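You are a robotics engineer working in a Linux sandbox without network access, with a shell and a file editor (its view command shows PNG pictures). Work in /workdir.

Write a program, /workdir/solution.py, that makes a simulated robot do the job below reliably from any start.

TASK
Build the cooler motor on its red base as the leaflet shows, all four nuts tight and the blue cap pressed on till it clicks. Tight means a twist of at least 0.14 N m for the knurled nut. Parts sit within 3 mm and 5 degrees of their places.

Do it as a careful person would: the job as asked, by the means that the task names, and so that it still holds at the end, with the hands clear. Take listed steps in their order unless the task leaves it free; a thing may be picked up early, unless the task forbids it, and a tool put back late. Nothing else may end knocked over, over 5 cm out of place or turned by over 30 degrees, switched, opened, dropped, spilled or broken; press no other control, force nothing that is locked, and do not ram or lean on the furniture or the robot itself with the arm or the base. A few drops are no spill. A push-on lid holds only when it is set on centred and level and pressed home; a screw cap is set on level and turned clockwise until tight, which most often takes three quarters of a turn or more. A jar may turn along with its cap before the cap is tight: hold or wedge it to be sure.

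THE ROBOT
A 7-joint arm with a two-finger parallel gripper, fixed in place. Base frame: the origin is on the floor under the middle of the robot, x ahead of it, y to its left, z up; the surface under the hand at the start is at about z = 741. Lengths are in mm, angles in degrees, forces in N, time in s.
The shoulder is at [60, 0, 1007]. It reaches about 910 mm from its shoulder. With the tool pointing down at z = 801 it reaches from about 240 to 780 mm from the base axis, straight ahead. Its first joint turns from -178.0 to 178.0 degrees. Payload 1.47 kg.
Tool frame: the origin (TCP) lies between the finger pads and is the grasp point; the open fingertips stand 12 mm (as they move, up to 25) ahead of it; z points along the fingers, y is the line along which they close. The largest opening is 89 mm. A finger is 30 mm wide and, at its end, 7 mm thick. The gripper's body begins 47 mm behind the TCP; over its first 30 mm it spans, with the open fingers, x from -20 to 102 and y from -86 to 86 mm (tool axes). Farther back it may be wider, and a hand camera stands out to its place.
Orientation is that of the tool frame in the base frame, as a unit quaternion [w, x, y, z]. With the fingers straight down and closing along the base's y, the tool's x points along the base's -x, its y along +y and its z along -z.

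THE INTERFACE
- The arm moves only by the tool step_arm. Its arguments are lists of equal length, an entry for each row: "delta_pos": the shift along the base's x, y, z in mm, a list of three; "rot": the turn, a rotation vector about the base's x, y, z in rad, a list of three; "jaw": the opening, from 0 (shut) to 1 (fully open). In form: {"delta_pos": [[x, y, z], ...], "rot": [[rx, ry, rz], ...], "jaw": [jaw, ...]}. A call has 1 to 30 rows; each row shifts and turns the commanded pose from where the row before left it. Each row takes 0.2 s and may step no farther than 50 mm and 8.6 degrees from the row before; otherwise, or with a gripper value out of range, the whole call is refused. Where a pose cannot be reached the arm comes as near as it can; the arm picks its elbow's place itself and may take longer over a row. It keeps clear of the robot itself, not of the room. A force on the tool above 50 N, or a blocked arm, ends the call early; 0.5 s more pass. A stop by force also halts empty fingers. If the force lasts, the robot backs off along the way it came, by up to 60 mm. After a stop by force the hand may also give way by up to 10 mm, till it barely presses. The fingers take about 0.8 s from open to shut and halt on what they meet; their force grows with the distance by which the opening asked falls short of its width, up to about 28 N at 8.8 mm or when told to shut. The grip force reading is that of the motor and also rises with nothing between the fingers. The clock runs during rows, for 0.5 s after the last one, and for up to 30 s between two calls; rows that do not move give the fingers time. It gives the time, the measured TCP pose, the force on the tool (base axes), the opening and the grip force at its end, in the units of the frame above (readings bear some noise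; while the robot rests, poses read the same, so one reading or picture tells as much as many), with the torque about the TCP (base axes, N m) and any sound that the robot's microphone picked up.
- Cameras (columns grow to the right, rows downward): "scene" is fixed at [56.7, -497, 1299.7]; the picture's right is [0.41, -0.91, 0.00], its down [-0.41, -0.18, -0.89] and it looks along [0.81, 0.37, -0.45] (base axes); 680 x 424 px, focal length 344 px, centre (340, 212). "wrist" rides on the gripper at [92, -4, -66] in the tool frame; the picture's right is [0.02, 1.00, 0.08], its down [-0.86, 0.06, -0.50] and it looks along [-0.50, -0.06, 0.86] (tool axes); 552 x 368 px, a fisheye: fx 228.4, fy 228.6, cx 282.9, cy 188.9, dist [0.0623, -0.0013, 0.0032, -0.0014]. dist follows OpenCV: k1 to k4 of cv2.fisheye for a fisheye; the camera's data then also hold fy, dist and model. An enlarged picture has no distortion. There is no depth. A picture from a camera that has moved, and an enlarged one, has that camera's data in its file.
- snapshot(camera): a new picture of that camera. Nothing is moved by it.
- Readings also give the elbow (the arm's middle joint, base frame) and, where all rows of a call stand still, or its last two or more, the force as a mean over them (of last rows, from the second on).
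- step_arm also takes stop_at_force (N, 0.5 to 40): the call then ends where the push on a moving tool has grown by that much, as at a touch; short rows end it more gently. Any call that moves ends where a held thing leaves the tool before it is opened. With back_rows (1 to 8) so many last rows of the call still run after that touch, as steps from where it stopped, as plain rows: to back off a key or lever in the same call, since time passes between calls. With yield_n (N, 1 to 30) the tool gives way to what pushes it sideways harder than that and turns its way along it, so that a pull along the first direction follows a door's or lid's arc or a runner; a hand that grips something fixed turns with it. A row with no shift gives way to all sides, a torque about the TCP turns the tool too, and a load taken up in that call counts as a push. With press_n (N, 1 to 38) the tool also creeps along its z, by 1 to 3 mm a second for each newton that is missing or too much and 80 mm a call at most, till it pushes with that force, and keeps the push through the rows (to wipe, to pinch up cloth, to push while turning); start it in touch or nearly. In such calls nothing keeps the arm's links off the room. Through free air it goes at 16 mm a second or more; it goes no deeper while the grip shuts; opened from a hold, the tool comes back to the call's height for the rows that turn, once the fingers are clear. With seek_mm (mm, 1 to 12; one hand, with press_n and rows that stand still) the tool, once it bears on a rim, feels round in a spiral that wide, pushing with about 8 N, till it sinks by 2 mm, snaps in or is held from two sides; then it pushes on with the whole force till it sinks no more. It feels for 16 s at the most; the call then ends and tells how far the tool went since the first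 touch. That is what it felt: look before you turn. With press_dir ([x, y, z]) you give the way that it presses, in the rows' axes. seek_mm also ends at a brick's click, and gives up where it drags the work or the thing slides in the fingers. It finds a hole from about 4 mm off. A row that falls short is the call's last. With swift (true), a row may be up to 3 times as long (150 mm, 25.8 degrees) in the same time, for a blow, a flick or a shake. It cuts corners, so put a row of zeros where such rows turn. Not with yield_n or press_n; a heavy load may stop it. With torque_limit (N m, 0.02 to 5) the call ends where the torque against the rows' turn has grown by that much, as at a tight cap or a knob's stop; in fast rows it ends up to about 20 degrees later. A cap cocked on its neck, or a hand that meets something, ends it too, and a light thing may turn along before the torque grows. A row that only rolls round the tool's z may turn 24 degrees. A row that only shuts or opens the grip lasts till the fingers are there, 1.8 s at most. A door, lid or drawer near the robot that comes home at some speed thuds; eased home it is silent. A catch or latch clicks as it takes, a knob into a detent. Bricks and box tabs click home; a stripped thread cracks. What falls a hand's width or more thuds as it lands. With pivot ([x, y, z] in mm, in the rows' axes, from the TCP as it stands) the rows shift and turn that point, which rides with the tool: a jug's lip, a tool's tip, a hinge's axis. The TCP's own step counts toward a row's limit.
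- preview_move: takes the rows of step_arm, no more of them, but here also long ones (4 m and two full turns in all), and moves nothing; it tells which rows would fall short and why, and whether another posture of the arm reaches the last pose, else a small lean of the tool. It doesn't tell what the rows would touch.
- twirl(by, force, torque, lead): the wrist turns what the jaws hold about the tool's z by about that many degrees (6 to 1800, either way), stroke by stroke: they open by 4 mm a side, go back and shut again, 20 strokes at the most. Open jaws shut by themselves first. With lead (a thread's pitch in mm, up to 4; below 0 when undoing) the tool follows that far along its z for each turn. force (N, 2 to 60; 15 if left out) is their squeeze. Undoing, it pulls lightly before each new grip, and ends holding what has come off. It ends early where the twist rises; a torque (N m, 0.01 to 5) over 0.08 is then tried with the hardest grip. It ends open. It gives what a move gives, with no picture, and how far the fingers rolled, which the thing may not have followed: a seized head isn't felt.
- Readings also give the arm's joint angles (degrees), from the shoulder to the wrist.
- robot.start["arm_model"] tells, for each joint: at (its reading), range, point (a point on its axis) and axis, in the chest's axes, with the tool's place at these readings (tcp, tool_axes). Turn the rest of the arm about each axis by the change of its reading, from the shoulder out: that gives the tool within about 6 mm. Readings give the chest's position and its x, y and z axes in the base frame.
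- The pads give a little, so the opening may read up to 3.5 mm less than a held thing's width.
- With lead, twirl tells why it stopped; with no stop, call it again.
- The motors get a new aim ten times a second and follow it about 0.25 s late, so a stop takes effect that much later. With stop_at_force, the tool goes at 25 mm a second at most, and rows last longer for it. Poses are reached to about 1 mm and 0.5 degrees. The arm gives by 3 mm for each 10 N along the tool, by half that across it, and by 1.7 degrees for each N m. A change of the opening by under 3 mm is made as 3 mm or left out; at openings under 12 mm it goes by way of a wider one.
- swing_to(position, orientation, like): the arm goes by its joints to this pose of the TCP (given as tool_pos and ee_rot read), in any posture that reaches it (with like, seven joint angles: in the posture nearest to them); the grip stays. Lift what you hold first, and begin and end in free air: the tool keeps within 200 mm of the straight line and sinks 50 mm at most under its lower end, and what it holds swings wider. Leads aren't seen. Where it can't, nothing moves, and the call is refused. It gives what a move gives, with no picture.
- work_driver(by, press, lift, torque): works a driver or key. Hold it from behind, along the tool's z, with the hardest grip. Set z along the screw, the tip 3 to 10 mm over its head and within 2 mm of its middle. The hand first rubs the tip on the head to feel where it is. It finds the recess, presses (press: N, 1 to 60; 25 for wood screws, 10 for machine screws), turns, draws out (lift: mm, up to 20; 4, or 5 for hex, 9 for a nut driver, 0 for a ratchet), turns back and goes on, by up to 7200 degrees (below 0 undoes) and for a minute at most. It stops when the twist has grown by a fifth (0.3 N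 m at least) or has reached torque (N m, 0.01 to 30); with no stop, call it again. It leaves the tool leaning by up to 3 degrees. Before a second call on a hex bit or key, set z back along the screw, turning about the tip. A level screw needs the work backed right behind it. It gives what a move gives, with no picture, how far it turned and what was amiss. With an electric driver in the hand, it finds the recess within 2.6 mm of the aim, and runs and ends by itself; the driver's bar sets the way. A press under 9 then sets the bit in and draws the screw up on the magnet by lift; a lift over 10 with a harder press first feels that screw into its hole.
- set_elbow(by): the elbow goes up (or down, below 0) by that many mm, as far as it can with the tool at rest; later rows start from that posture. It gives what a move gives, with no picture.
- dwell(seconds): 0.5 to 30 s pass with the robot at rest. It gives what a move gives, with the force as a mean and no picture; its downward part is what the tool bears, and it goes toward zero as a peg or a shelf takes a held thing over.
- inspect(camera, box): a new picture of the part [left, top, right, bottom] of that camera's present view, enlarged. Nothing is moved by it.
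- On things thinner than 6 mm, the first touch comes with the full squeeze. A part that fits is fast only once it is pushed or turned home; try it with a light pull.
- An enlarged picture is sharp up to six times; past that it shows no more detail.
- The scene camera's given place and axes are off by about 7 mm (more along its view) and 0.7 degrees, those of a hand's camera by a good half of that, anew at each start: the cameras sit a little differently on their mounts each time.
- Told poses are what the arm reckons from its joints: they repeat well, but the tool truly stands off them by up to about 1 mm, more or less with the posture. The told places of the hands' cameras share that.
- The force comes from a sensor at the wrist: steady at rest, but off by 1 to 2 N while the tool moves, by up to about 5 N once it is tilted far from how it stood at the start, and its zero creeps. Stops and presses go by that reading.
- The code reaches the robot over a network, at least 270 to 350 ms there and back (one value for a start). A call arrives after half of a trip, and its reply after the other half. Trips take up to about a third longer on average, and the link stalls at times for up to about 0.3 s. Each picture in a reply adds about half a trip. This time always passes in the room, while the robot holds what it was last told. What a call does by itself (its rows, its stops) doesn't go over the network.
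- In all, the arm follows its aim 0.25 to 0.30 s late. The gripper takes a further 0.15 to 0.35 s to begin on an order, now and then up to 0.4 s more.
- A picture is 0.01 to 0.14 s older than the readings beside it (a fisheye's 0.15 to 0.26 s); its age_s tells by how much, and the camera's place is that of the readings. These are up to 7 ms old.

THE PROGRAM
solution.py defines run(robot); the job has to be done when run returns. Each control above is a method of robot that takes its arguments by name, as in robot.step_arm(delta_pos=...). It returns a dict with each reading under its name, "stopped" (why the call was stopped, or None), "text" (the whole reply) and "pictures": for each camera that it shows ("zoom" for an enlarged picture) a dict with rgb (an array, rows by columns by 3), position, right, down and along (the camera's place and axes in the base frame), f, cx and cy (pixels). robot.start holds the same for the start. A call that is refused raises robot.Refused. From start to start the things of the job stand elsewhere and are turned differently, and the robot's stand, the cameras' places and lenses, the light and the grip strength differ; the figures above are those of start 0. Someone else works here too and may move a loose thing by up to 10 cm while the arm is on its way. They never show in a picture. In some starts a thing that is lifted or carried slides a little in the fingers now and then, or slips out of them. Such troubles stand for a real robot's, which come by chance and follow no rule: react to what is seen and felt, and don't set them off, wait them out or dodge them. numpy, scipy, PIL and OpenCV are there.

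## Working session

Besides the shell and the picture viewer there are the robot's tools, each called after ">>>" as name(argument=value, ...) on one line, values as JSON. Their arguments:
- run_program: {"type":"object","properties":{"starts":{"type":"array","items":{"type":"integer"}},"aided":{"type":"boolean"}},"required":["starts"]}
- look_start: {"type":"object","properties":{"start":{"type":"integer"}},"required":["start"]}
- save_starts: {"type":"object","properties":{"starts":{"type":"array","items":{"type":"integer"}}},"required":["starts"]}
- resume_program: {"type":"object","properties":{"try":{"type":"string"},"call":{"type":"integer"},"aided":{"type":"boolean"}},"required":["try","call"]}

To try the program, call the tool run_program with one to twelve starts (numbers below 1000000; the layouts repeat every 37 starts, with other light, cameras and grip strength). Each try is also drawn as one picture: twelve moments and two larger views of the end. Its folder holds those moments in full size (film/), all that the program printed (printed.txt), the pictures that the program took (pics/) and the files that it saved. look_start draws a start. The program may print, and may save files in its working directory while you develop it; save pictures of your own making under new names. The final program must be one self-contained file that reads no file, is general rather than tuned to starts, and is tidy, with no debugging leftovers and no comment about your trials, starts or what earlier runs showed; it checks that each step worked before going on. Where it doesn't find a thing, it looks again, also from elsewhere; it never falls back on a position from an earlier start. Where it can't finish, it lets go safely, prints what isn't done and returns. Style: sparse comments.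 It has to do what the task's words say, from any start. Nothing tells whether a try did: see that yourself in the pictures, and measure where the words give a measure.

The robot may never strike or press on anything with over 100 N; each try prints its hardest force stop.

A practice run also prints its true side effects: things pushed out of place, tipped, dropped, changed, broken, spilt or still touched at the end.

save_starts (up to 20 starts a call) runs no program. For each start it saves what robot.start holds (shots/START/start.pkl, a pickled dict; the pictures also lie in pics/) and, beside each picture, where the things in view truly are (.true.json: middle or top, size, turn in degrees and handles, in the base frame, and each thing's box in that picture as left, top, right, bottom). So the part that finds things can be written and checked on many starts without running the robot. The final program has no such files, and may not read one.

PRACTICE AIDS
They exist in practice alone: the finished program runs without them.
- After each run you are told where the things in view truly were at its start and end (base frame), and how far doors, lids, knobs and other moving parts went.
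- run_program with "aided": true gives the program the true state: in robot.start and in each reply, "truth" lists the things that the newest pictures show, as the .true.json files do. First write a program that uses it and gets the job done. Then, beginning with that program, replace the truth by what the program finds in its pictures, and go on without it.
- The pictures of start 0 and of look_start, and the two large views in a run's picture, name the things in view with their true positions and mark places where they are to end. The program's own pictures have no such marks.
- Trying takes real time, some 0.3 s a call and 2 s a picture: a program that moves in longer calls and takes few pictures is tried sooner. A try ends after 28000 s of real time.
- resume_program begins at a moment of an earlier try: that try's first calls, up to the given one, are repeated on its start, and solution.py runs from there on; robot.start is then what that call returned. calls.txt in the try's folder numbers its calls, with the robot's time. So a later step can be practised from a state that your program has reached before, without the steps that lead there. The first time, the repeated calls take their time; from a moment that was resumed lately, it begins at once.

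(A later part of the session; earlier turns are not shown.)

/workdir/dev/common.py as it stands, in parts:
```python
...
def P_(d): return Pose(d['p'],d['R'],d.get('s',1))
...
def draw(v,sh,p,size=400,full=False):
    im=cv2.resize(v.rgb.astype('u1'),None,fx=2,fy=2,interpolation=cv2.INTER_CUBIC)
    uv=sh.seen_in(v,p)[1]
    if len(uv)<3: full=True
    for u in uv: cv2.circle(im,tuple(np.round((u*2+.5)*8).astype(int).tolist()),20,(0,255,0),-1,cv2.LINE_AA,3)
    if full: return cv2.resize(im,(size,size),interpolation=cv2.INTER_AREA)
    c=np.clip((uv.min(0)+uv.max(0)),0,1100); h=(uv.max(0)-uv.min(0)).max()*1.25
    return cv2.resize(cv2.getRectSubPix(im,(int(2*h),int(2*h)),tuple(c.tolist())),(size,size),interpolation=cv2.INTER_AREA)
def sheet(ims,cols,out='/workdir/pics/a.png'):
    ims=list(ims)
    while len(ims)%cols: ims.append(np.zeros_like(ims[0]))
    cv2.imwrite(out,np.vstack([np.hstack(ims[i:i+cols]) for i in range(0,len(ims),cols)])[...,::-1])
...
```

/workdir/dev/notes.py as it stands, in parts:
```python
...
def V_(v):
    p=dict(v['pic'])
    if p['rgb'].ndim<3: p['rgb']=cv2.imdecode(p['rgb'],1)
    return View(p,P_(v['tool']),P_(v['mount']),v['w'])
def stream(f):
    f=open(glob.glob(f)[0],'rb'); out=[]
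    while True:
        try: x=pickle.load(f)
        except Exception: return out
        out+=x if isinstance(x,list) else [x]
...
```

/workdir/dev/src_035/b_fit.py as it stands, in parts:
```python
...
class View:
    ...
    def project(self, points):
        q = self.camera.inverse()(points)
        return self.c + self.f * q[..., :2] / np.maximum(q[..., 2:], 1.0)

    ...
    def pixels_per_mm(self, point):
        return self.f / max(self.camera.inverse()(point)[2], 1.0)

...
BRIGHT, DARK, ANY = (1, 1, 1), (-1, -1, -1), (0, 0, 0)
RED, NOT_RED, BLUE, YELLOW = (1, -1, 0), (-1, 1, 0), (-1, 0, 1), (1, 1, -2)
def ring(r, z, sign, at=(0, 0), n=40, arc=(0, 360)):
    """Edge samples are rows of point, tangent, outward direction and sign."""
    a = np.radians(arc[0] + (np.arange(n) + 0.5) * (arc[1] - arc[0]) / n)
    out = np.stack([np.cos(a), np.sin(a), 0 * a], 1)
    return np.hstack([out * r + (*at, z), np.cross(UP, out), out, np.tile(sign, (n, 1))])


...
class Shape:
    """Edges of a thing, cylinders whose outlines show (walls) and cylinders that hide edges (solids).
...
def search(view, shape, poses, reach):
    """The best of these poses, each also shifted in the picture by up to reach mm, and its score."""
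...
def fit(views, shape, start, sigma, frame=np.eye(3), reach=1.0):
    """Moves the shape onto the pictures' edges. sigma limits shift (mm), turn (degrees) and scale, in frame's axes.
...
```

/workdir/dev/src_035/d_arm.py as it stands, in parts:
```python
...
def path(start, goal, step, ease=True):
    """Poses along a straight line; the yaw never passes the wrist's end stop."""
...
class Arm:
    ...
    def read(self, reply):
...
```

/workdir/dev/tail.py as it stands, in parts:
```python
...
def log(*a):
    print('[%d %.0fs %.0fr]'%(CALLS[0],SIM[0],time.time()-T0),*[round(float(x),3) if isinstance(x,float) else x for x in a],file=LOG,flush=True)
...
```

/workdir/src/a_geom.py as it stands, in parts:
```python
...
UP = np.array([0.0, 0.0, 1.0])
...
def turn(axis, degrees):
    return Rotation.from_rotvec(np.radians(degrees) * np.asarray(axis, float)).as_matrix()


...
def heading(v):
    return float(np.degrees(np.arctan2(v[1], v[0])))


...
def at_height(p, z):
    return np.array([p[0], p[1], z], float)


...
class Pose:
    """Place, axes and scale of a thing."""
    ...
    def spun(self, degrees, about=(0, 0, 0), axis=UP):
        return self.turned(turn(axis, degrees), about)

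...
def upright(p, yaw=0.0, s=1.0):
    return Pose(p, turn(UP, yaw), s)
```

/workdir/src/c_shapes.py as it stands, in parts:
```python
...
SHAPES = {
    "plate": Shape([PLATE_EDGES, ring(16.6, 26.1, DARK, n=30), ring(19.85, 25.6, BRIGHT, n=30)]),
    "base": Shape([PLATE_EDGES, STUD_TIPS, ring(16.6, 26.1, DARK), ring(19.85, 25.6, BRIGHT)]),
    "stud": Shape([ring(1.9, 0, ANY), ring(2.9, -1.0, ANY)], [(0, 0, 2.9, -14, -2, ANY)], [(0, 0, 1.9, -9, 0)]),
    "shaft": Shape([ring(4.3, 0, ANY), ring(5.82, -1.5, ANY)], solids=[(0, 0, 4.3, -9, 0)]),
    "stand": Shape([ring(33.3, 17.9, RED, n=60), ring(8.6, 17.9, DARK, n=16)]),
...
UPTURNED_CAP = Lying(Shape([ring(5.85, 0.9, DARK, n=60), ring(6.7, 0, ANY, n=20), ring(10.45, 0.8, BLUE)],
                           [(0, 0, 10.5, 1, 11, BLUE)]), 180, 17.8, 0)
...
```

```bash
cd /workdir && export OMP_NUM_THREADS=1 && cat src/b_fit.py | sed -n 1,200p
```

```text
# ---------------------------------------------------------------- pictures and edge fitting

def sample(image, uv):
    uv = np.asarray(uv, np.float32)
    return cv2.remap(image, uv[..., 0], uv[..., 1], cv2.INTER_LINEAR, borderMode=cv2.BORDER_CONSTANT)


class View:
    """An enlarged wrist picture, with the pose of the tool and of the camera on it."""

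    def __init__(self, picture, tool, mount, width):
        self.rgb = np.asarray(picture["rgb"], np.uint8)
        self.f = picture["f"]
        self.c = np.array([picture["cx"], picture["cy"]]) - 0.5
        self.tool, self.mount, self.width = tool, mount, width

    @property
    def camera(self):
        return self.tool @ self.mount

    def corrected(self, mount, slant):
        view = copy.copy(self)
        view.tool, view.mount = slanted(self.tool, slant), mount
        return view

    def project(self, points):
        q = self.camera.inverse()(points)
        return self.c + self.f * q[..., :2] / np.maximum(q[..., 2:], 1.0)

    def ray(self, uv):
        q = (np.asarray(uv, float) - self.c) / self.f
        return unit(np.concatenate([q, np.ones_like(q[..., :1])], -1)) @ self.camera.R.T

    def on_plane(self, uv, z):
        d, eye = self.ray(uv), self.camera.p
        return eye + d * (z - eye[2]) / np.minimum(d[..., 2:], -0.05)

    def pixels_per_mm(self, point):
        return self.f / max(self.camera.inverse()(point)[2], 1.0)

    def shows(self, points, margin=3):
        """Which points lie in the picture and not behind the hand."""
        uv = self.project(points)
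        seen = np.all((uv > margin) & (uv < np.array(self.rgb.shape[1::-1]) - 1 - margin), axis=-1)
        local = self.tool.inverse()(points)
        for low, high in hand_boxes(self.width):
            seen &= ~behind_box(self.mount.p, local, low, high)
        return seen

    def response(self, uv, normal, sign, blur):
        """The slope across edges at uv (edges by samples): as it is, and as a share of the whole slope."""
        gx, gy, strength = slopes(self, max(1.0, round(blur * 2) / 2))
        g = sample(gx, uv) * normal[:, None, :1] + sample(gy, uv) * normal[:, None, 1:]
        value = np.sqrt((g * g).mean(-1))
        wrong = np.einsum("ijk,ik->ij", g, sign) > 0
        value = np.where(wrong, -value, value)
        return value, value / np.maximum(sample(strength, uv), 0.1)


@lru_cache(maxsize=3)
def slopes(view, blur):
    soft = cv2.GaussianBlur(view.rgb.astype(np.float32), (0, 0), blur)
    gx = cv2.Scharr(soft, cv2.CV_32F, 1, 0, scale=1 / 32)
    gy = cv2.Scharr(soft, cv2.CV_32F, 0, 1, scale=1 / 32)
    grey = np.full((1, 3), 1 / 3, np.float32)
    floor = (0.5 + 0.012 * cv2.transform(soft, grey)) * float(1.5 / np.hypot(blur, 1.1))
    return gx, gy, np.sqrt(cv2.transform(gx * gx + gy * gy, grey) + floor ** 2)


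def behind_box(eye, points, low, high):
    d = points - eye
    d = np.where(np.abs(d) < 1e-9, 1e-9, d)
    a, b = (low - eye) / d, (high - eye) / d
    near, far = np.minimum(a, b).max(-1), np.maximum(a, b).min(-1)
    return (near < far) & (far > 0) & (near < 1)


def behind_cylinder(eye, points, x, y, r, z0, z1):
    d = points - eye
    e = eye[:2] - (x, y)
    a, b = (d[:, :2] ** 2).sum(1) + 1e-9, d[:, :2] @ e
    disc = b * b - a * (e @ e - r * r)
    root = np.sqrt(np.maximum(disc, 0))
    dz = np.where(np.abs(d[:, 2]) < 1e-9, 1e-9, d[:, 2])
    t0, t1 = (z0 - eye[2]) / dz, (z1 - eye[2]) / dz
    near = np.maximum((-b - root) / a, np.minimum(t0, t1))
    far = np.minimum((-b + root) / a, np.maximum(t0, t1))
    return (disc > 0) & (near < far) & (far > 0) & (near < 1)


def finger_tip(width):
    """How far the fingertips stand ahead of the TCP at this opening."""
    return float(np.sqrt(55.0 ** 2 - (width / 2 - 8.9) ** 2) - 29.5)


def hand_boxes(width):
    """Pads, finger backs and linkage as boxes in the tool frame."""
    h, tip = width / 2, finger_tip(width)
    side = [(15.5, h, h + 7.5, tip - 41, tip), (9, h + 7, h + 15, tip - 41, tip - 6),
            (15.5, h + 2, h + 20, tip - 56, tip - 41), (8, h + 18, h + 33, tip - 66, tip - 50),
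            (8, h + 18, min(h + 51, 88), -85, tip - 62)]
    return [(np.array([-x, min(k * y0, k * y1), z0]), np.array([x, max(k * y0, k * y1), z1]))
            for x, y0, y1, z0, z1 in side for k in (1, -1)]


# An edge's sign is the way that the colour changes from its outer to its inner side.
BRIGHT, DARK, ANY = (1, 1, 1), (-1, -1, -1), (0, 0, 0)
RED, NOT_RED, BLUE, YELLOW = (1, -1, 0), (-1, 1, 0), (-1, 0, 1), (1, 1, -2)


def ring(r, z, sign, at=(0, 0), n=40, arc=(0, 360)):
    """Edge samples are rows of point, tangent, outward direction and sign."""
    a = np.radians(arc[0] + (np.arange(n) + 0.5) * (arc[1] - arc[0]) / n)
    out = np.stack([np.cos(a), np.sin(a), 0 * a], 1)
    return np.hstack([out * r + (*at, z), np.cross(UP, out), out, np.tile(sign, (n, 1))])


def line(p, q, out, sign, n=10):
    p, q = np.array(p, float), np.array(q, float)
    t = (np.arange(n)[:, None] + 0.5) / n
    return np.hstack([p + t * (q - p), np.tile([*unit(q - p), *out, *sign], (n, 1))])


def repeated(count, *edges):
    edges = np.vstack(edges)
    return np.vstack([np.hstack([edges[:, i:i + 3] @ turn(UP, 360 * k / count).T for i in (0, 3, 6)]
                                + [edges[:, 9:]]) for k in range(count)])


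class Shape:
    """Edges of a thing, cylinders whose outlines show (walls) and cylinders that hide edges (solids).

    A soft shape is shaded towards its outline instead of ending at a sharp edge.
    """

    def __init__(self, edges, walls=(), solids=(), soft=False):
        self.edges, self.walls, self.solids, self.soft = np.vstack(edges), list(walls), list(solids), soft
        self.middle = np.array([0, 0, np.median(self.edges[:, 2])])

    def seen_in(self, view, pose):
        eye = pose.inverse()(view.camera.p)
        rows = [self.edges]
        for x, y, r, z0, z1, sign in self.walls:
            d = eye[:2] - (x, y)
            if norm(d) > r + 0.15 * abs(eye[2] - z1):
                for k in (1, -1):
                    out = along(heading(d) + k * np.degrees(np.arccos(r / norm(d))))
                    rows.append(line(out * r + (x, y, z0), out * r + (x, y, z1), out, sign))
        rows = np.vstack(rows)
        for x, y, r, z0, z1 in self.solids:
            rows = rows[~behind_cylinder(eye, rows[:, :3], x, y, r - 0.15, z0 + 0.15, z1 - 0.15)]
        total = max(len(rows), 1)
        rows = rows[view.shows(pose(rows[:, :3] + 0.4 * rows[:, 6:9]))]
        points = pose(rows[:, :3])
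        uv = view.project(points)
        tangent = unit(view.project(points + 0.1 * rows[:, 3:6] @ pose.R.T) - uv)
        normal = np.stack([-tangent[:, 1], tangent[:, 0]], 1)
        outward = view.project(points + 0.1 * rows[:, 6:9] @ pose.R.T) - uv
        normal *= np.where((normal * outward).sum(1) < 0, -1, 1)[:, None]
        return points, uv, normal.astype(np.float32), rows[:, 9:].astype(np.float32), len(rows) / total


def search(view, shape, poses, reach):
    """The best of these poses, each also shifted in the picture by up to reach mm, and its score."""
    best = -1.0, poses[0]
    for pose in poses:
        middle = pose(shape.middle)
        span = reach * view.pixels_per_mm(middle)
        step = max(1.5, span / 20)
        _, uv, normal, sign, share = shape.seen_in(view, pose)
        if len(uv) < 8:
            continue
        grid = np.arange(-int(span / step), int(span / step) + 1) * step
        shifts = np.stack(np.meshgrid(grid, grid), -1).reshape(-1, 2)
        scores = view.response(uv[:, None] + shifts, normal, sign, 0.6 * step)[1].mean(0) * min(1, share / 0.5)
        k = int(scores.argmax())
        if scores[k] > best[0]:
            found = view.on_plane(view.project(middle) + shifts[k], middle[2])
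            best = float(scores[k]), pose.shifted(found - middle)
    return best


def edge_offsets(view, uv, normal, sign, reach):
    """For each edge sample, how many pixels along its normal the picture's edge lies, and how clear it is."""
    t = np.linspace(-reach, reach, 2 * int(min(reach * 2, 14)) + 1)
    value, share = view.response(uv[:, None] + t[:, None] * normal[:, None], normal, sign, reach / 6)
    peak = (value[:, 1:-1] >= value[:, :-2]) & (value[:, 1:-1] > value[:, 2:]) & (value[:, 1:-1] > 0)
    merit = np.sqrt(np.abs(value)) * share ** 2 * np.exp(-(t / reach) ** 2)
    k = (merit[:, 1:-1] * peak).argmax(1) + 1
    i = np.arange(len(uv))
    a, b, c = value[i, k - 1], value[i, k], value[i, k + 1]
    fine = np.clip(0.5 * (a - c) / np.minimum(a - 2 * b + c, -1e-6), -1, 1)
    return t[k] + fine * (t[1] - t[0]), peak[i, k - 1] * np.clip(share[i, k], 0, 1) ** 4


def soft_score(view, shape, pose):
    """How well the picture's slopes agree with the outline on all of its sides."""
    _, uv, normal, sign, _ = shape.seen_in(view, pose)
    if len(uv) < 8:
```

```bash
cd /workdir && export OMP_NUM_THREADS=1 && cat > /tmp/lc.py <<'E'
exec(open('/workdir/dev/notes.py').read())
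out=[]
for r in sorted(glob.glob('/workdir/runs/0[23][0-9]_start*')):
    n=os.path.basename(r)
    if int(n[:3])<26 or not os.path.exists(r+'/notes.pkl') or not os.path.exists(r+'/log.txt'): continue
    t=open(r+'/log.txt').read()
    import re
    if not re.search(r'pick cap \S.*\] (90|180) ',t): continue
    N=stream(r+'/notes.pkl')
    for i,(tag,v,d,f,g) in enumerate(N):
        if tag in('spot cap','hand cap'):
            P=P_(f)
            if 70<P.tilt<135 and tag=='spot cap': out.append((n,i,tag,v,f)); print(n,i,tag,round(P.tilt),round(f['score'],2),P.p.round(), round(heading(P.R[:,2])))
pickle.dump(out,open('/tmp/lc.pkl','wb'))
E
python3 -c "import os;exec(open('/tmp/lc.py').read())"
```

```text
028_start23 322 spot cap 90 0.7 [ 718. -392.  744.] 141
028_start23 323 spot cap 90 0.64 [ 718. -392.  744.] 141
035_start54 297 spot cap 90 0.83 [ 433. -112.  746.] 16
035_start54 298 spot cap 90 0.79 [ 433. -113.  746.] 16
035_start54 307 spot cap 90 0.79 [ 637. -216.  746.] 133
035_start54 308 spot cap 90 0.56 [ 639. -218.  746.] 133
035_start54 310 spot cap 90 0.73 [ 696. -244.  746.] 169
035_start54 311 spot cap 90 0.61 [ 696. -243.  746.] 169
035_start54 319 spot cap 90 0.76 [ 684. -290.  746.] 142
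035_start54 320 spot cap 90 0.67 [ 685. -291.  746.] 142
037_start57 184 spot cap 90 0.7 [676.  48. 742.] 109
037_start57 185 spot cap 90 0.74 [676.  48. 742.] 109
037_start57 187 spot cap 90 0.68 [737. 107. 742.] -172
037_start57 188 spot cap 90 0.59 [737. 107. 742.] -171
037_start57 198 spot cap 90 0.71 [716.  98. 742.] 152
037_start57 199 spot cap 90 0.72 [716. 100. 742.] 152
037_start57 225 spot cap 90 0.17 [ 570. -297.  742.] 95
037_start57 233 spot cap 90 0.78 [ 559. -282.  742.] -170
037_start57 234 spot cap 90 0.69 [ 558. -282.  742.] -170
037_start57 236 spot cap 90 0.73 [ 589. -305.  742.] 150
037_start57 237 spot cap 90 0.64 [ 589. -305.  742.] 150
037_start58 188 spot cap 90 0.01 [671. 177. 741.] -72
037_start58 194 spot cap 90 0.77 [742.  67. 741.] 15
037_start58 195 spot cap 90 0.68 [742.  66. 741.] 16
037_start58 197 spot cap 90 0.7 [764.  69. 741.] 155
037_start58 198 spot cap 90 0.74 [764.  68. 741.] 155
037_start60 191 spot cap 90 0.16 [574. 391. 745.] 14
037_start60 194 spot cap 90 0.25 [572. 395. 745.] 18
037_start60 201 spot cap 90 0.19 [570. 394. 745.] 18
037_start60 204 spot cap 90 0.17 [574. 391. 745.] 14
037_start60 211 spot cap 90 0.73 [581. 387. 745.] 108
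037_start60 212 spot cap 90 0.65 [581. 387. 745.] 108
037_start60 214 spot cap 90 0.65 [594. 383. 745.] -174
037_start60 215 spot cap 90 0.57 [594. 384. 745.] -173
037_start60 228 spot cap 90 0.63 [553. 379. 745.] -84
037_start60 229 spot cap 90 0.61 [552. 381. 745.] -84
037_start60 231 spot cap 90 0.38 [571. 370. 745.] -143
037_start60 232 spot cap 90 0.36 [573. 372. 745.] -140
037_start60 237 spot cap 90 0.69 [558. 350. 745.] 106
037_start60 238 spot cap 90 0.56 [558. 351. 745.] 106
037_start60 240 spot cap 90 0.64 [555. 354. 745.] -175
037_start60 241 spot cap 90 0.58 [555. 354. 745.] -174
037_start63 188 spot cap 90 0.0 [663. 187. 753.] 64
037_start63 194 spot cap 90 0.64 [675. 229. 753.] 130
037_start63 195 spot cap 90 0.65 [675. 230. 753.] 130
037_start63 197 spot cap 90 0.7 [676. 236. 753.] -159
037_start63 198 spot cap 90 0.73 [676. 236. 753.] -159
037_start63 225 spot cap 90 0.04 [630. 205. 753.] 78
037_start63 228 spot cap 90 0.67 [647. 231. 753.] 82
037_start63 229 spot cap 90 0.55 [647. 228. 753.] 82
037_start63 231 spot cap 90 0.71 [649. 222. 753.] 171
037_start63 232 spot cap 90 0.61 [650. 223. 753.] 171
037_start63 245 spot cap 90 0.0 [642. 276. 753.] -60
037_start63 255 spot cap 90 0.01 [631. 224. 753.] -85
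037_start74 211 spot cap 90 0.75 [769. -37. 750.] -1
037_start74 212 spot cap 90 0.59 [769. -38. 750.] -1
037_start74 214 spot cap 90 0.69 [ 664. -189.  750.] -168
037_start74 215 spot cap 90 0.69 [ 665. -188.  750.] -168
037_start74 225 spot cap 90 0.36 [ 612. -213.  750.] -149
037_start74 226 spot cap 90 0.37 [ 607. -216.  750.] -150
037_start74 228 spot cap 90 0.42 [ 632. -219.  750.] 160
037_start74 229 spot cap 90 0.47 [ 629. -219.  750.] 156
037_start74 237 spot cap 90 0.78 [ 604. -210.  750.] 29
037_start74 238 spot cap 90 0.67 [ 605. -211.  750.] 30
037_start74 240 spot cap 90 0.65 [ 630. -215.  750.] -171
037_start74 241 spot cap 90 0.68 [ 631. -214.  750.] -171
037_start74 272 spot cap 90 0.01 [ 605. -212.  750.] 85
037_start74 280 spot cap 90 0.73 [ 567. -156.  750.] 84
037_start74 281 spot cap 90 0.7 [ 567. -155.  750.] 84
037_start74 283 spot cap 90 0.69 [ 630. -219.  750.] 159
037_start74 284 spot cap 90 0.71 [ 631. -219.  750.] 159
037_start74 305 spot cap 90 0.41 [ 629. -210.  750.] -161
037_start74 306 spot cap 90 0.63 [ 632. -209.  750.] -161
037_start83 201 spot cap 90 0.58 [700. -89. 751.] -110
037_start83 202 spot cap 90 0.61 [701. -88. 751.] -110
037_start83 204 spot cap 90 0.55 [ 713. -104.  751.] 165
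037_start83 205 spot cap 90 0.51 [ 711. -104.  751.] 168
037_start87 188 spot cap 90 0.78 [530. 106. 758.] 88
037_start87 189 spot cap 90 0.63 [529. 106. 758.] 87
037_start87 191 spot cap 90 0.7 [680. 128. 758.] 162
037_start87 192 spot cap 90 0.71 [681. 128. 758.] 162
```

```bash
cd /workdir && export OMP_NUM_THREADS=1 && sed -n 200,246p src/b_fit.py; cat > /tmp/lc2.py <<'E'
exec(open('/workdir/dev/notes.py').read())
out=pickle.load(open('/tmp/lc.pkl','rb'))
sel=[];prev=None
for o in out:
    first = not(prev and prev[0]==o[0] and prev[1]==o[1]-1); prev=o
    if first and o[4]['score']>0.3: sel.append(o)
pickle.dump(sel,open('/tmp/lc1.pkl','wb'))
ims=[]
for j,(n,i,tag,v,f) in enumerate(sel):
    V=V_(v);P=P_(f); uv=V.project(P([0,0,8])); r=int(17*V.pixels_per_mm(P.p))
    d=V.project(P([0,0,16]))-V.project(P([0,0,0])); a=np.degrees(np.arctan2(d[1],d[0]))
    M=cv2.getRotationMatrix2D(tuple(map(float,uv)),a+90,90/r); M[:,2]+=90-uv
    im=cv2.warpAffine(V.rgb,M,(180,180),flags=cv2.INTER_AREA); cv2.putText(im,'%d %.2f'%(j,f['score']),(2,12),0,0.45,(255,255,0),1); ims.append(im)
sheet(ims,8); print(len(sel))
E
python3 /tmp/lc2.py
```

```text
    if len(uv) < 8:
        return 0.0
    blur = 0.4 * view.pixels_per_mm(pose(shape.middle))
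    agree = np.clip(view.response(uv[:, None], normal, sign, blur)[1], 0, 1) ** 3
    return float(agree.mean() - norm(((agree - agree.mean()) * normal).mean(0)))


def fit(views, shape, start, sigma, frame=np.eye(3), reach=1.0):
    """Moves the shape onto the pictures' edges. sigma limits shift (mm), turn (degrees) and scale, in frame's axes.

    The pose that comes back has a score: the share of its visible edges that were found.
    """
    sigma = np.maximum(np.array(sigma, float) * [1, 1, 1, *np.radians([1, 1, 1]), 1], 1e-7)
    pose, total = Pose(start.p, start.R, start.s), np.zeros(7)
    for scale in (1, 1, 0.6, 0.35, 0.2, 0.1, 0):
        middle = pose(shape.middle)
        rows, errors, weights, limits, shares = [], [], [], [], []
        for view in views:
            points, uv, normal, sign, share = shape.seen_in(view, pose)
            shares.append(share)
            if len(uv) < 8:
                continue
            density = view.pixels_per_mm(middle)
            window = max(2.5, 0.3 * density, reach * scale * density)
            error, weight = edge_offsets(view, uv, normal, sign, window)
            g = np.stack([((view.project(points + 0.1 * e) - uv) * normal).sum(1) * 10 for e in np.eye(3)], 1)
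            arm = points - middle
            rows.append(np.hstack([g @ frame, np.cross(arm, g) @ frame, (g * arm).sum(1, keepdims=True)]))
            errors.append(error), weights.append(weight), limits.append(np.full(len(uv), window))
        if not rows:
            return pose
        J, error, weight, window = np.vstack(rows) * sigma, *map(np.concatenate, (errors, weights, limits))
        x = np.zeros(7)
        for soft in (0.6, 0.3, 0.2, 0.2):
            w = weight / (1 + ((error - J @ x) / (soft * window)) ** 2) ** 2
            x = np.linalg.solve(J.T @ (J * w[:, None]) + np.eye(7), J.T @ (w * error) - total)
        left = (error - J @ x) / window
        total += x
        x *= sigma
        R, s = from_rotvec(frame @ x[3:6]) @ pose.R, pose.s * (1 + x[6])
        pose = Pose(middle + frame @ x[:3] - s * R @ shape.middle, R, s)
        pose.score = float(np.mean(np.sqrt(weight) * np.exp(-(left / 0.55) ** 2)))
        pose.share = float(np.mean(shares))
    if shape.soft:
        pose.score = soft_score(views[0], shape, pose)
    return pose

35
```

View /workdir/pics/a.png

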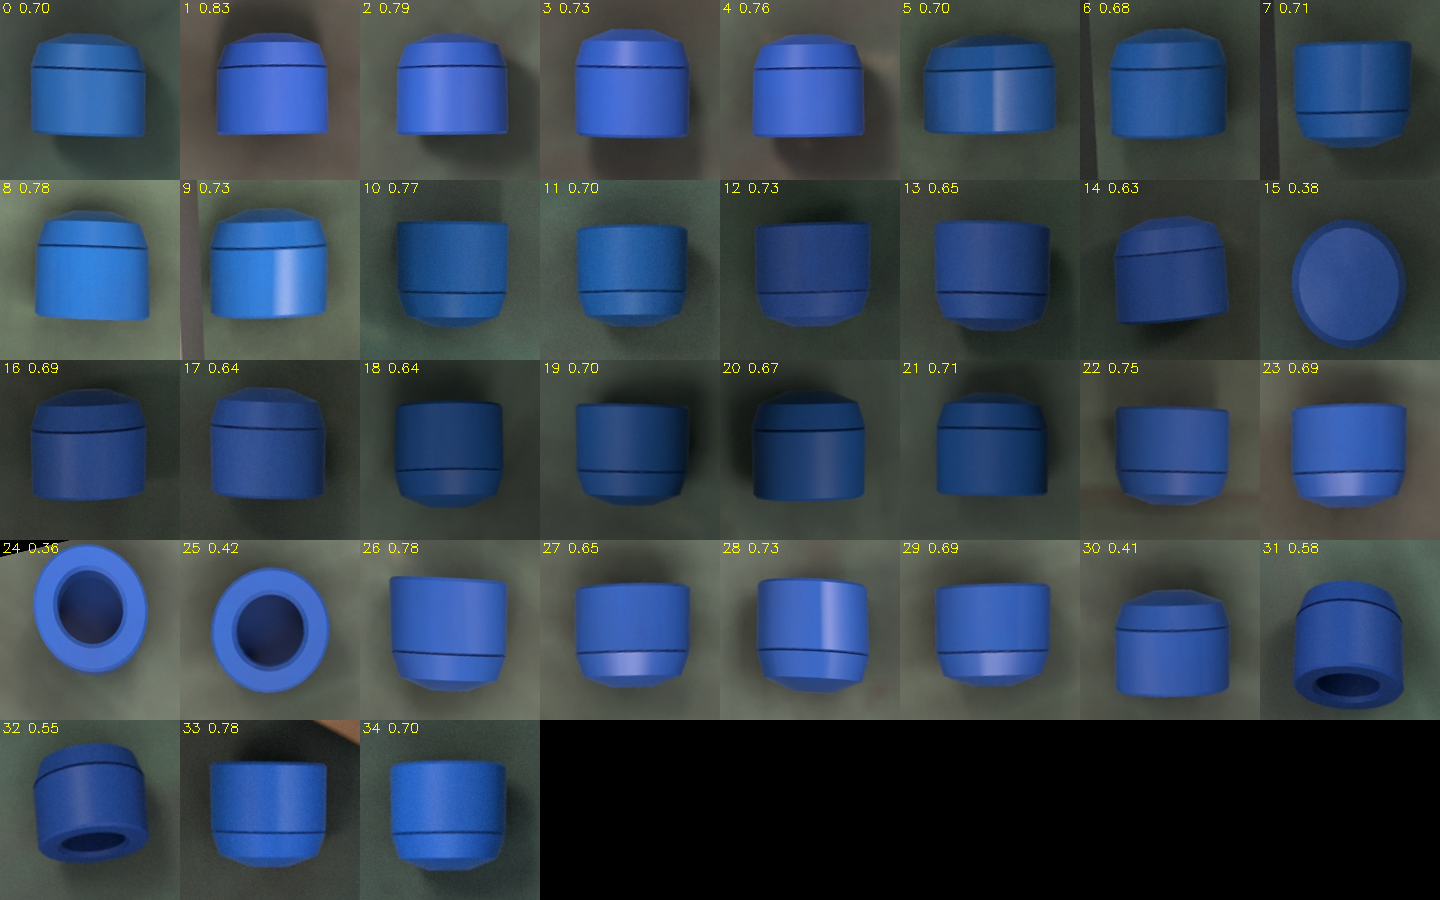

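```bash
cd /workdir && export OMP_NUM_THREADS=1 && sed -n 276,289p src/g_job.py; sed -n 1,75p src/e_find.py; cat dev/common.py | head -40; cat dev/tail.py
```

```text
                if self.missing(kind) > 0:
                    self.find(kind, views, [upright((0, 0, floor), yaw, self.scale)
                                            for yaw in range(0, part.period or 1, 5)], floor)
            if kind not in LYING:
                self.recall(kind, earlier)
        for kind, lying in LYING.items():
            for floor in floors:
                if self.missing(kind) > 0:
                    turns = {"rotor": range(0, 360, 4), "cap": range(0, 360, 15)}.get(kind, range(0, 180, 10))
                    self.find(kind, views, self.tipped(lying, floor, turns), floor)
            self.recall(kind, earlier)
        log("things", [(t.kind, *t.pose.p[:2].round().astype(int).tolist(), round(t.pose.score, 2)) + (round(t.pose.tilt),) * (t.pose.tilt > 5) for t in self.things], {k: self.missing(k) for k in PARTS if self.missing(k)})

    def find_askew(self, kind, point, radius, depths, enough):

# ---------------------------------------------------------------- finding things

def top_view(view, z, step):
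    """The picture as seen from straight above at height z, the place of each of its pixels, and which are seen."""
    corners = view.on_plane(np.array([[0, 0], [0, 1], [1, 0], [1, 1]]) * view.rgb.shape[1::-1], z)
    low, high = corners.min(0), corners.max(0)
    x, y = np.meshgrid(np.arange(low[0], high[0], step), np.arange(low[1], high[1], step))
    points = np.stack([x, y, np.full_like(x, z)], -1)
    shrink = step * view.pixels_per_mm(corners.mean(0))
    image = sample(cv2.GaussianBlur(view.rgb.astype(np.float32), (0, 0), max(0.8 * shrink, 0.8)), view.project(points))
    seen = cv2.resize(view.shows(points[::4, ::4]).astype(np.float32), x.shape[::-1]) > 0.99
    return image, points, ndimage.binary_erosion(seen, iterations=2)


def scan(view, shape, poses, step, count):
    """Likely places of the shape anywhere in the picture, as (score, pose); poses give its height and turns."""
    level = poses[0](shape.middle)[2]
    image, points, seen = top_view(view, level, step)
    slope = np.stack([cv2.Scharr(image, cv2.CV_32F, 1 - k, k, scale=1 / 32) for k in (0, 1)]) * seen[..., None]
    floor = 1.0 + 0.025 * image.mean(2)
    fields = {}
    for sign in {tuple(row) for row in shape.edges[:, 9:]} | {wall[5] for wall in shape.walls}:
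        gx, gy = slope @ unit(np.array(sign if any(sign) else BRIGHT, np.float32))
        size = np.sqrt(gx * gx + gy * gy + floor ** 2)
        gx, gy = gx / size, gy / size
        fields[sign] = (-gx, -gy) if any(sign) else (gx * gx - gy * gy, 2 * gx * gy)
    centre = view.on_plane(np.array(view.rgb.shape[1::-1]) / 2, level)
    best, which = np.zeros(seen.shape, np.float32), np.zeros(seen.shape, int)
    for k, pose in enumerate(poses):
        _, uv, normal, signs, _ = shape.seen_in(view, pose.shifted(centre - pose(shape.middle)))
        if len(uv) < 8:
            continue
        flat = view.on_plane(uv, level)
        tx, ty = unit(view.on_plane(uv + normal[:, ::-1] * (1, -1), level) - flat)[:, :2].T
        nx, ny = ty, -tx
        cells = np.round((flat - centre)[:, :2] / step).astype(int)
        half = np.abs(cells).max()
        score = np.zeros_like(best)
        for sign, pair in fields.items():
            mine = (signs == sign).all(1)
            for field, weight in zip(pair, (nx, ny) if any(sign) else (nx * nx - ny * ny, 2 * nx * ny)):
                kernel = np.zeros((2 * half + 1,) * 2, np.float32)
                np.add.at(kernel, (cells[mine, 1] + half, cells[mine, 0] + half), weight[mine] / len(uv))
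                score += cv2.filter2D(field, -1, kernel, borderType=cv2.BORDER_CONSTANT)
        which[score > best] = k
        best = np.maximum(best, score)
    peaks = np.argwhere((best == ndimage.maximum_filter(best, 13)) & (best > 0.2))
    found = []
    for i, j in sorted(peaks, key=lambda ij: -best[tuple(ij)])[:count]:
        pose = poses[which[i, j]]
        found.append((float(best[i, j]), pose.shifted(points[i, j] - pose(shape.middle))))
    return found


def fit_askew(views, kind, point, depths, scale):
    """The pose of a part that may be tilted, from pictures from two sides; its middle is at one of the depths."""
    shape, fits, sigma = SHAPES[kind], [], [5, 5, 8, 8, 8, 8, 0]
    step, count = (2.5, 17) if kind == "rotor" else (12, 4 if PARTS[kind].period else 6)
    tilts = [turn(along(a), k * step) for k in range(count) for a in np.arange(0, 360, 360 / max(6 * k, 1))]
    axes = [tilt @ turn(UP, yaw) for tilt in tilts for yaw in range(0, PARTS[kind].period or 1, 6)]
    grain = float(np.clip(PARTS[kind].radius / 15, 0.6, 1.5))
    for depth in depths:
        poses = [Pose(point - (depth + shape.middle[2]) * UP, R, scale) for R in axes]
        for _, pose in scan(views[0], shape, poses, grain, 2):
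            fits.append(fit(views, shape, fit(views[:1], shape, pose, sigma, reach=2 * grain), sigma, reach=2 * grain))
            fits[-1].score *= min(1.0, fits[-1].share / 0.9)
    return max(fits, key=lambda pose: pose.score, default=Pose(point))


def calibrate(views, told, base, table=None):
    """The camera's true mount, the tool's slant and the base's pose, from pictures of the base from several sides."""
    marks = np.array([(k * x, k * y, z) for x, y in CORNERS for k, z in ((1.7, 12.3), (1, STUD_TOP))])

    def unpack(x):
import glob,pickle,sys,json,time
for f in sorted(glob.glob('/workdir/src/*.py')): exec(compile(open(f).read(),f,'exec'))
np.set_printoptions(suppress=True,precision=2,linewidth=170)
def P_(d): return Pose(d['p'],d['R'],d.get('s',1))
def load_survey(i):
    f=sorted(glob.glob(f'/workdir/runs/*_start{i}/survey.pkl'))[-1]
    log,truth=pickle.load(open(f,'rb')); V={}
    for tag,pic,tool,mount,w,rd in log:
        v=View(pic,P_(tool),P_(mount),w); v.read=P_(rd); V.setdefault(tag,[]).append(v)
    return V,truth
def mosaic(views,z,res=1.0):
    X,Y=np.meshgrid(np.arange(1000,350,-res),np.arange(560,-560,-res),indexing='ij')
    P=np.stack([X,Y,0*X+z],-1); out=np.zeros(X.shape+(3,),'f4'); best=np.full(X.shape,1e9)
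    for v in views:
        d=np.linalg.norm(P[...,:2]-v.camera.p[:2],axis=-1); ok=v.shows(P)&(d<best)
        out[ok]=sample(v.rgb,v.project(P))[ok]; best[ok]=d[ok]
    return out.astype('u1')
def draw(v,sh,p,size=400,full=False):
    im=cv2.resize(v.rgb.astype('u1'),None,fx=2,fy=2,interpolation=cv2.INTER_CUBIC)
    uv=sh.seen_in(v,p)[1]
    if len(uv)<3: full=True
    for u in uv: cv2.circle(im,tuple(np.round((u*2+.5)*8).astype(int).tolist()),20,(0,255,0),-1,cv2.LINE_AA,3)
    if full: return cv2.resize(im,(size,size),interpolation=cv2.INTER_AREA)
    c=np.clip((uv.min(0)+uv.max(0)),0,1100); h=(uv.max(0)-uv.min(0)).max()*1.25
    return cv2.resize(cv2.getRectSubPix(im,(int(2*h),int(2*h)),tuple(c.tolist())),(size,size),interpolation=cv2.INTER_AREA)
def sheet(ims,cols,out='/workdir/pics/a.png'):
    ims=list(ims)
    while len(ims)%cols: ims.append(np.zeros_like(ims[0]))
    cv2.imwrite(out,np.vstack([np.hstack(ims[i:i+cols]) for i in range(0,len(ims),cols)])[...,::-1])
def log(*a): print(*a)
def note(*a): pass
import pickle,os,time,traceback
np.set_printoptions(suppress=True,precision=2,linewidth=200)
LOG=open('log.txt','w'); NOTES=[]; CALLS=[0]; T0=time.time(); SIM=[0]
def log(*a):
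    print('[%d %.0fs %.0fr]'%(CALLS[0],SIM[0],time.time()-T0),*[round(float(x),3) if isinstance(x,float) else x for x in a],file=LOG,flush=True)
KEPT=open('kept.pkl','wb'); NOTEF=open('notes.pkl','wb')
def keep(tag,views): pickle.dump((tag,[packv(v) for v in views]),KEPT); KEPT.flush()
def debug(*a): pass
def packv(v): return dict(pic=dict(rgb=cv2.imencode('.png',v.rgb)[1],f=v.f,cx=v.c[0]+.5,cy=v.c[1]+.5),tool=v.tool.__dict__,mount=v.mount.__dict__,w=v.width)
def note(tag,view,shape,found,guess):
    log('  #%d'%len(NOTES),tag,'score %.2f share %.2f'%(found.score,found.share),'d(tool)',(found.p-guess.p)@view.tool.R,'s %.3f'%(found.s/guess.s),'rot',np.degrees(rotvec(found.R@guess.R.T))@view.tool.R)
    NOTES.append(0); pickle.dump((tag,packv(view),shape.__dict__,found.__dict__,guess.__dict__),NOTEF); NOTEF.flush()
class Spy:
    def __init__(s,r): s.r=r; s.start=r.start; s.Refused=r.Refused
    def __getattr__(s,n):
        def f(**k):
            o=getattr(s.r,n)(**k); CALLS[0]+=1; SIM[0]=o.get('time',SIM[0])
            for t in o.get('truth') or []: TRUE[(t['name'],)+tuple(np.round(np.array(t['centre'])/4).astype(int))]=t
            extra={a:b for a,b in o.items() if b is not None and a not in ('time','tool_pos','ee_rot','wrist_force','mean force','torque','grip_width','grasp_force','joint angles','elbow','chest position','chest axes','text','pictures','truth')}
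            extra={a:str(b)[:70] for a,b in extra.items() if not any(w in a for w in ('times;','so far','joints allow','taken','stopped in'))}
            if extra and 'as much as was asked' not in o['text']: log('     *',extra)
            elif len(extra)>1: log('     *',extra)
            return o
        return f
TRUE={}
_la=Bench.look_again
def la(self,wanted):
    TRUE.clear(); _la(self,wanted)
    mids=[(t,t.pose([0,0,PARTS[t.kind].height/2])) for t in self.things]; hit=set()
    for t in TRUE.values():
        c=np.array(t['centre']); n=t['name'].split()[-1].replace('block','stand')
        if n not in PARTS: continue
        m=[id(a) for a,p in mids if a.kind==n and norm(p-c)<6]; hit|=set(m)
        on=min(norm((c-self.axis(k))[:2]) for k in (None,0,1,2,3))<4
        tilt=t.get('tilt') or 0
        if not on and (not m or min(abs(tilt-a) for a in (0,90,100,180*(n in ('spacer','nut','sleeve','bearing'))))>6):
            log('ODD' if m else 'UNSEEN',n,c[:2].round(),'level',round(c[2]-self.table),'tilt',round(tilt),'from base',self.base.inverse()(c)[:2].round())
    for a,p in mids:
        if TRUE and id(a) not in hit and a.kind not in ('board','stand','nut','cap'): log('PHANTOM',a.kind,p.round(),round(a.pose.tilt),a.pose.score)
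Bench.look_again=la
def enc(x):
    if isinstance(x,Pose): return ('P',x.__dict__)
    if isinstance(x,Thing): return ('T',{k:enc(v) for k,v in x.__dict__.items() if k!='shape'})
    if isinstance(x,list): return [enc(v) for v in x]
    return x
def dec(x):
    if isinstance(x,tuple) and len(x)==2 and isinstance(x[0],str) and x[0] in ('P','T'):
        o=object.__new__(Pose if x[0]=='P' else Thing); o.__dict__.update({k:dec(v) for k,v in x[1].items()}); return o
    if isinstance(x,list): return [dec(v) for v in x]
    return x
def run(robot):
    job=Job(Spy(robot)); states={}; log(time.strftime('%X'))
    try:
        if robot.start['time']>1:
            import glob,re
            now=robot.start['time']; runs=glob.glob(RESUME)
            r=min(runs,key=lambda r:min(abs(float(t)-now) for t in [open(r+'/calls.txt').read().split('\n')[-2].split()[1]]+re.findall(r' (\d+)s \d+r\] SLIP True',open(r+'/log.txt').read())[-1:]))
            st=pickle.load(open(r+'/states.pkl','rb')); t=max(t for t in st if t<now+3); st=st[t]; log('resumed',r)
            if now>t+5:
                kind=[s.kind for s in STEPS.values() for _ in range(4 if s.guide=='stud' else 1)][len(st['done'])]
                st['things']=[x for x in st['things'] if x[1]['kind']!=kind]; st['surveys']=3
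                globals()['LAST']=len(st['done'])+1+(kind=='fan')
            job.arm.mount,job.arm.told_mount=dec(st.pop('mounts')); job.arm.slant=st.pop('slant',(0,0)); job.__dict__.update({k:dec(v) for k,v in st.items()})
        else:
            job.prepare()
        for name,k in job.steps()[len(job.done):LAST]:
            job.arm.weigh()
            states[SIM[0]]=dict({k:enc(v) for k,v in job.__dict__.items() if k!='arm'},mounts=enc([job.arm.mount,job.arm.told_mount]),slant=job.arm.slant)
            pickle.dump(states,open('states.pkl','wb'))
            log('=====',name,k,__import__('resource').getrusage(0).ru_maxrss//1000,'MB')
            job.fit_part(name,k)
        log('ALL DONE')
    except Exception: log(traceback.format_exc())
    try: job.retire()
    except Exception: log(traceback.format_exc())
    log(time.strftime('%X'),'cpu',time.process_time(),'MB',__import__('resource').getrusage(0).ru_maxrss//1000)
```

```bash
cd /workdir && export OMP_NUM_THREADS=1 && cat > /tmp/lc3.py <<'E'
exec(open('/workdir/dev/notes.py').read())
sel=pickle.load(open('/tmp/lc1.pkl','rb'))
rev={7,10,11,12,13,18,19,22,23,26,27,28,29,33,34}
def rim(r,z,sign,facing,n=20):
    e=ring(r,z,sign,n=n); e[:,6:9]=facing*UP; return e
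LC=Shape([rim(10.3,0.2,BLUE,-1),rim(10.5,11.35,DARK,-1,28),rim(10.5,11.95,DARK,1,28),rim(9.0,15.6,ANY,1,12)],[(0,0,10.6,1,11,BLUE),(0,0,9.8,13.2,14.2,BLUE)],[(0,0,10.3,0.2,12.2),(0,0,9,0.2,15.6)])
ims=[]
for j,(n,i,tag,v,f) in enumerate(sel):
    V=V_(v);P=P_(f)
    if j in rev: P=P.spun(180,(0,0,8))
    res=[]
    floor=P.p[2]-10.7*P.s; mid=P([0,0,8])
    for sh,g in ((LC,P),(LC,P.spun(180,(0,0,8))),(SHAPES['cap'],upright(at_height(mid,floor),0,P.s)),(UPTURNED_CAP.shape,Pose(at_height(mid,floor+17.8*P.s),turn((0,1,0),180),P.s))):
        s,fo=search(V,sh,[g.spun(a,sh.middle) for a in (-6,-3,0,3,6)],8); s,fo=search(V,sh,[fo],1.5)
        fo=fit([V],sh,fo,[3,3,0,0,0,5,0],reach=0.77); res.append(fo)
    print(j,*['%.2f'%r.score for r in res],(res[0].p-P.p)@P.R)
    if j%3==1: ims.append(draw(V,LC,res[0],300))
sheet(ims,4)
E
python3 /tmp/lc3.py
```

```text
0 0.66 0.49 0.20 0.11 [-0.    0.39  0.06]
1 0.53 0.27 0.18 0.10 [ 0.   -0.38  0.16]
2 0.54 0.30 0.19 0.08 [ 0.   -0.38  0.12]
3 0.59 0.29 0.19 0.13 [-0.   -0.38  0.11]
4 0.48 0.29 0.17 0.10 [ 0.    0.32 -0.22]
5 0.49 0.32 0.25 0.11 [0.   0.4  0.13]
6 0.48 0.31 0.23 0.13 [0.   0.32 0.1 ]
7 0.61 0.29 0.23 0.18 [ 0.    0.4  -0.04]
8 0.45 0.28 0.17 0.11 [-0.08  0.15 -0.13]
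9 0.50 0.30 0.20 0.11 [ 0.   -0.34  0.12]
10 0.42 0.29 0.21 0.19 [ 0.    0.28 -0.48]
11 0.51 0.32 0.26 0.14 [ 0.    0.35 -0.  ]
12 0.42 0.32 0.20 0.12 [-0.    0.38 -0.47]
13 0.49 0.31 0.24 0.15 [-0.    0.37 -0.  ]
14 0.49 0.24 0.21 0.11 [ 0.37  0.51 -0.68]
15 0.18 0.23 0.78 0.31 [ 0.   -0.96 -3.34]
16 0.51 0.32 0.19 0.12 [0.   0.36 0.08]
17 0.48 0.32 0.22 0.11 [0.   0.41 0.09]
18 0.53 0.23 0.18 0.08 [ 0.   -0.26  0.01]
19 0.66 0.29 0.21 0.13 [0.   0.42 0.  ]
20 0.56 0.24 0.21 0.15 [0.   0.39 0.13]
21 0.59 0.27 0.19 0.16 [ 0.   -0.37  0.11]
22 0.49 0.31 0.19 0.15 [ 0.    0.37 -0.11]
23 0.51 0.26 0.18 0.08 [-0.   -0.27 -0.02]
24 0.24 0.21 0.27 0.44 [ 0.51 -1.37  2.51]
25 0.20 0.23 0.41 0.51 [ 0.   -1.31 -1.08]
26 0.41 0.24 0.17 0.12 [ 0.   -0.42 -0.43]
27 0.51 0.25 0.17 0.10 [-0.    0.35 -0.04]
28 0.55 0.26 0.19 0.11 [0.   0.27 0.01]
29 0.61 0.41 0.19 0.10 [ 0.    0.37 -0.03]
30 0.50 0.30 0.18 0.10 [-0.38  0.1  -3.21]
31 0.24 0.27 0.21 0.14 [-0.25 -0.89 -3.63]
32 0.27 0.25 0.20 0.15 [ 0.    1.08 -0.43]
33 0.45 0.29 0.25 0.15 [ 0.   -0.39 -0.5 ]
34 0.47 0.28 0.24 0.16 [ 0.   -0.33 -0.01]
```

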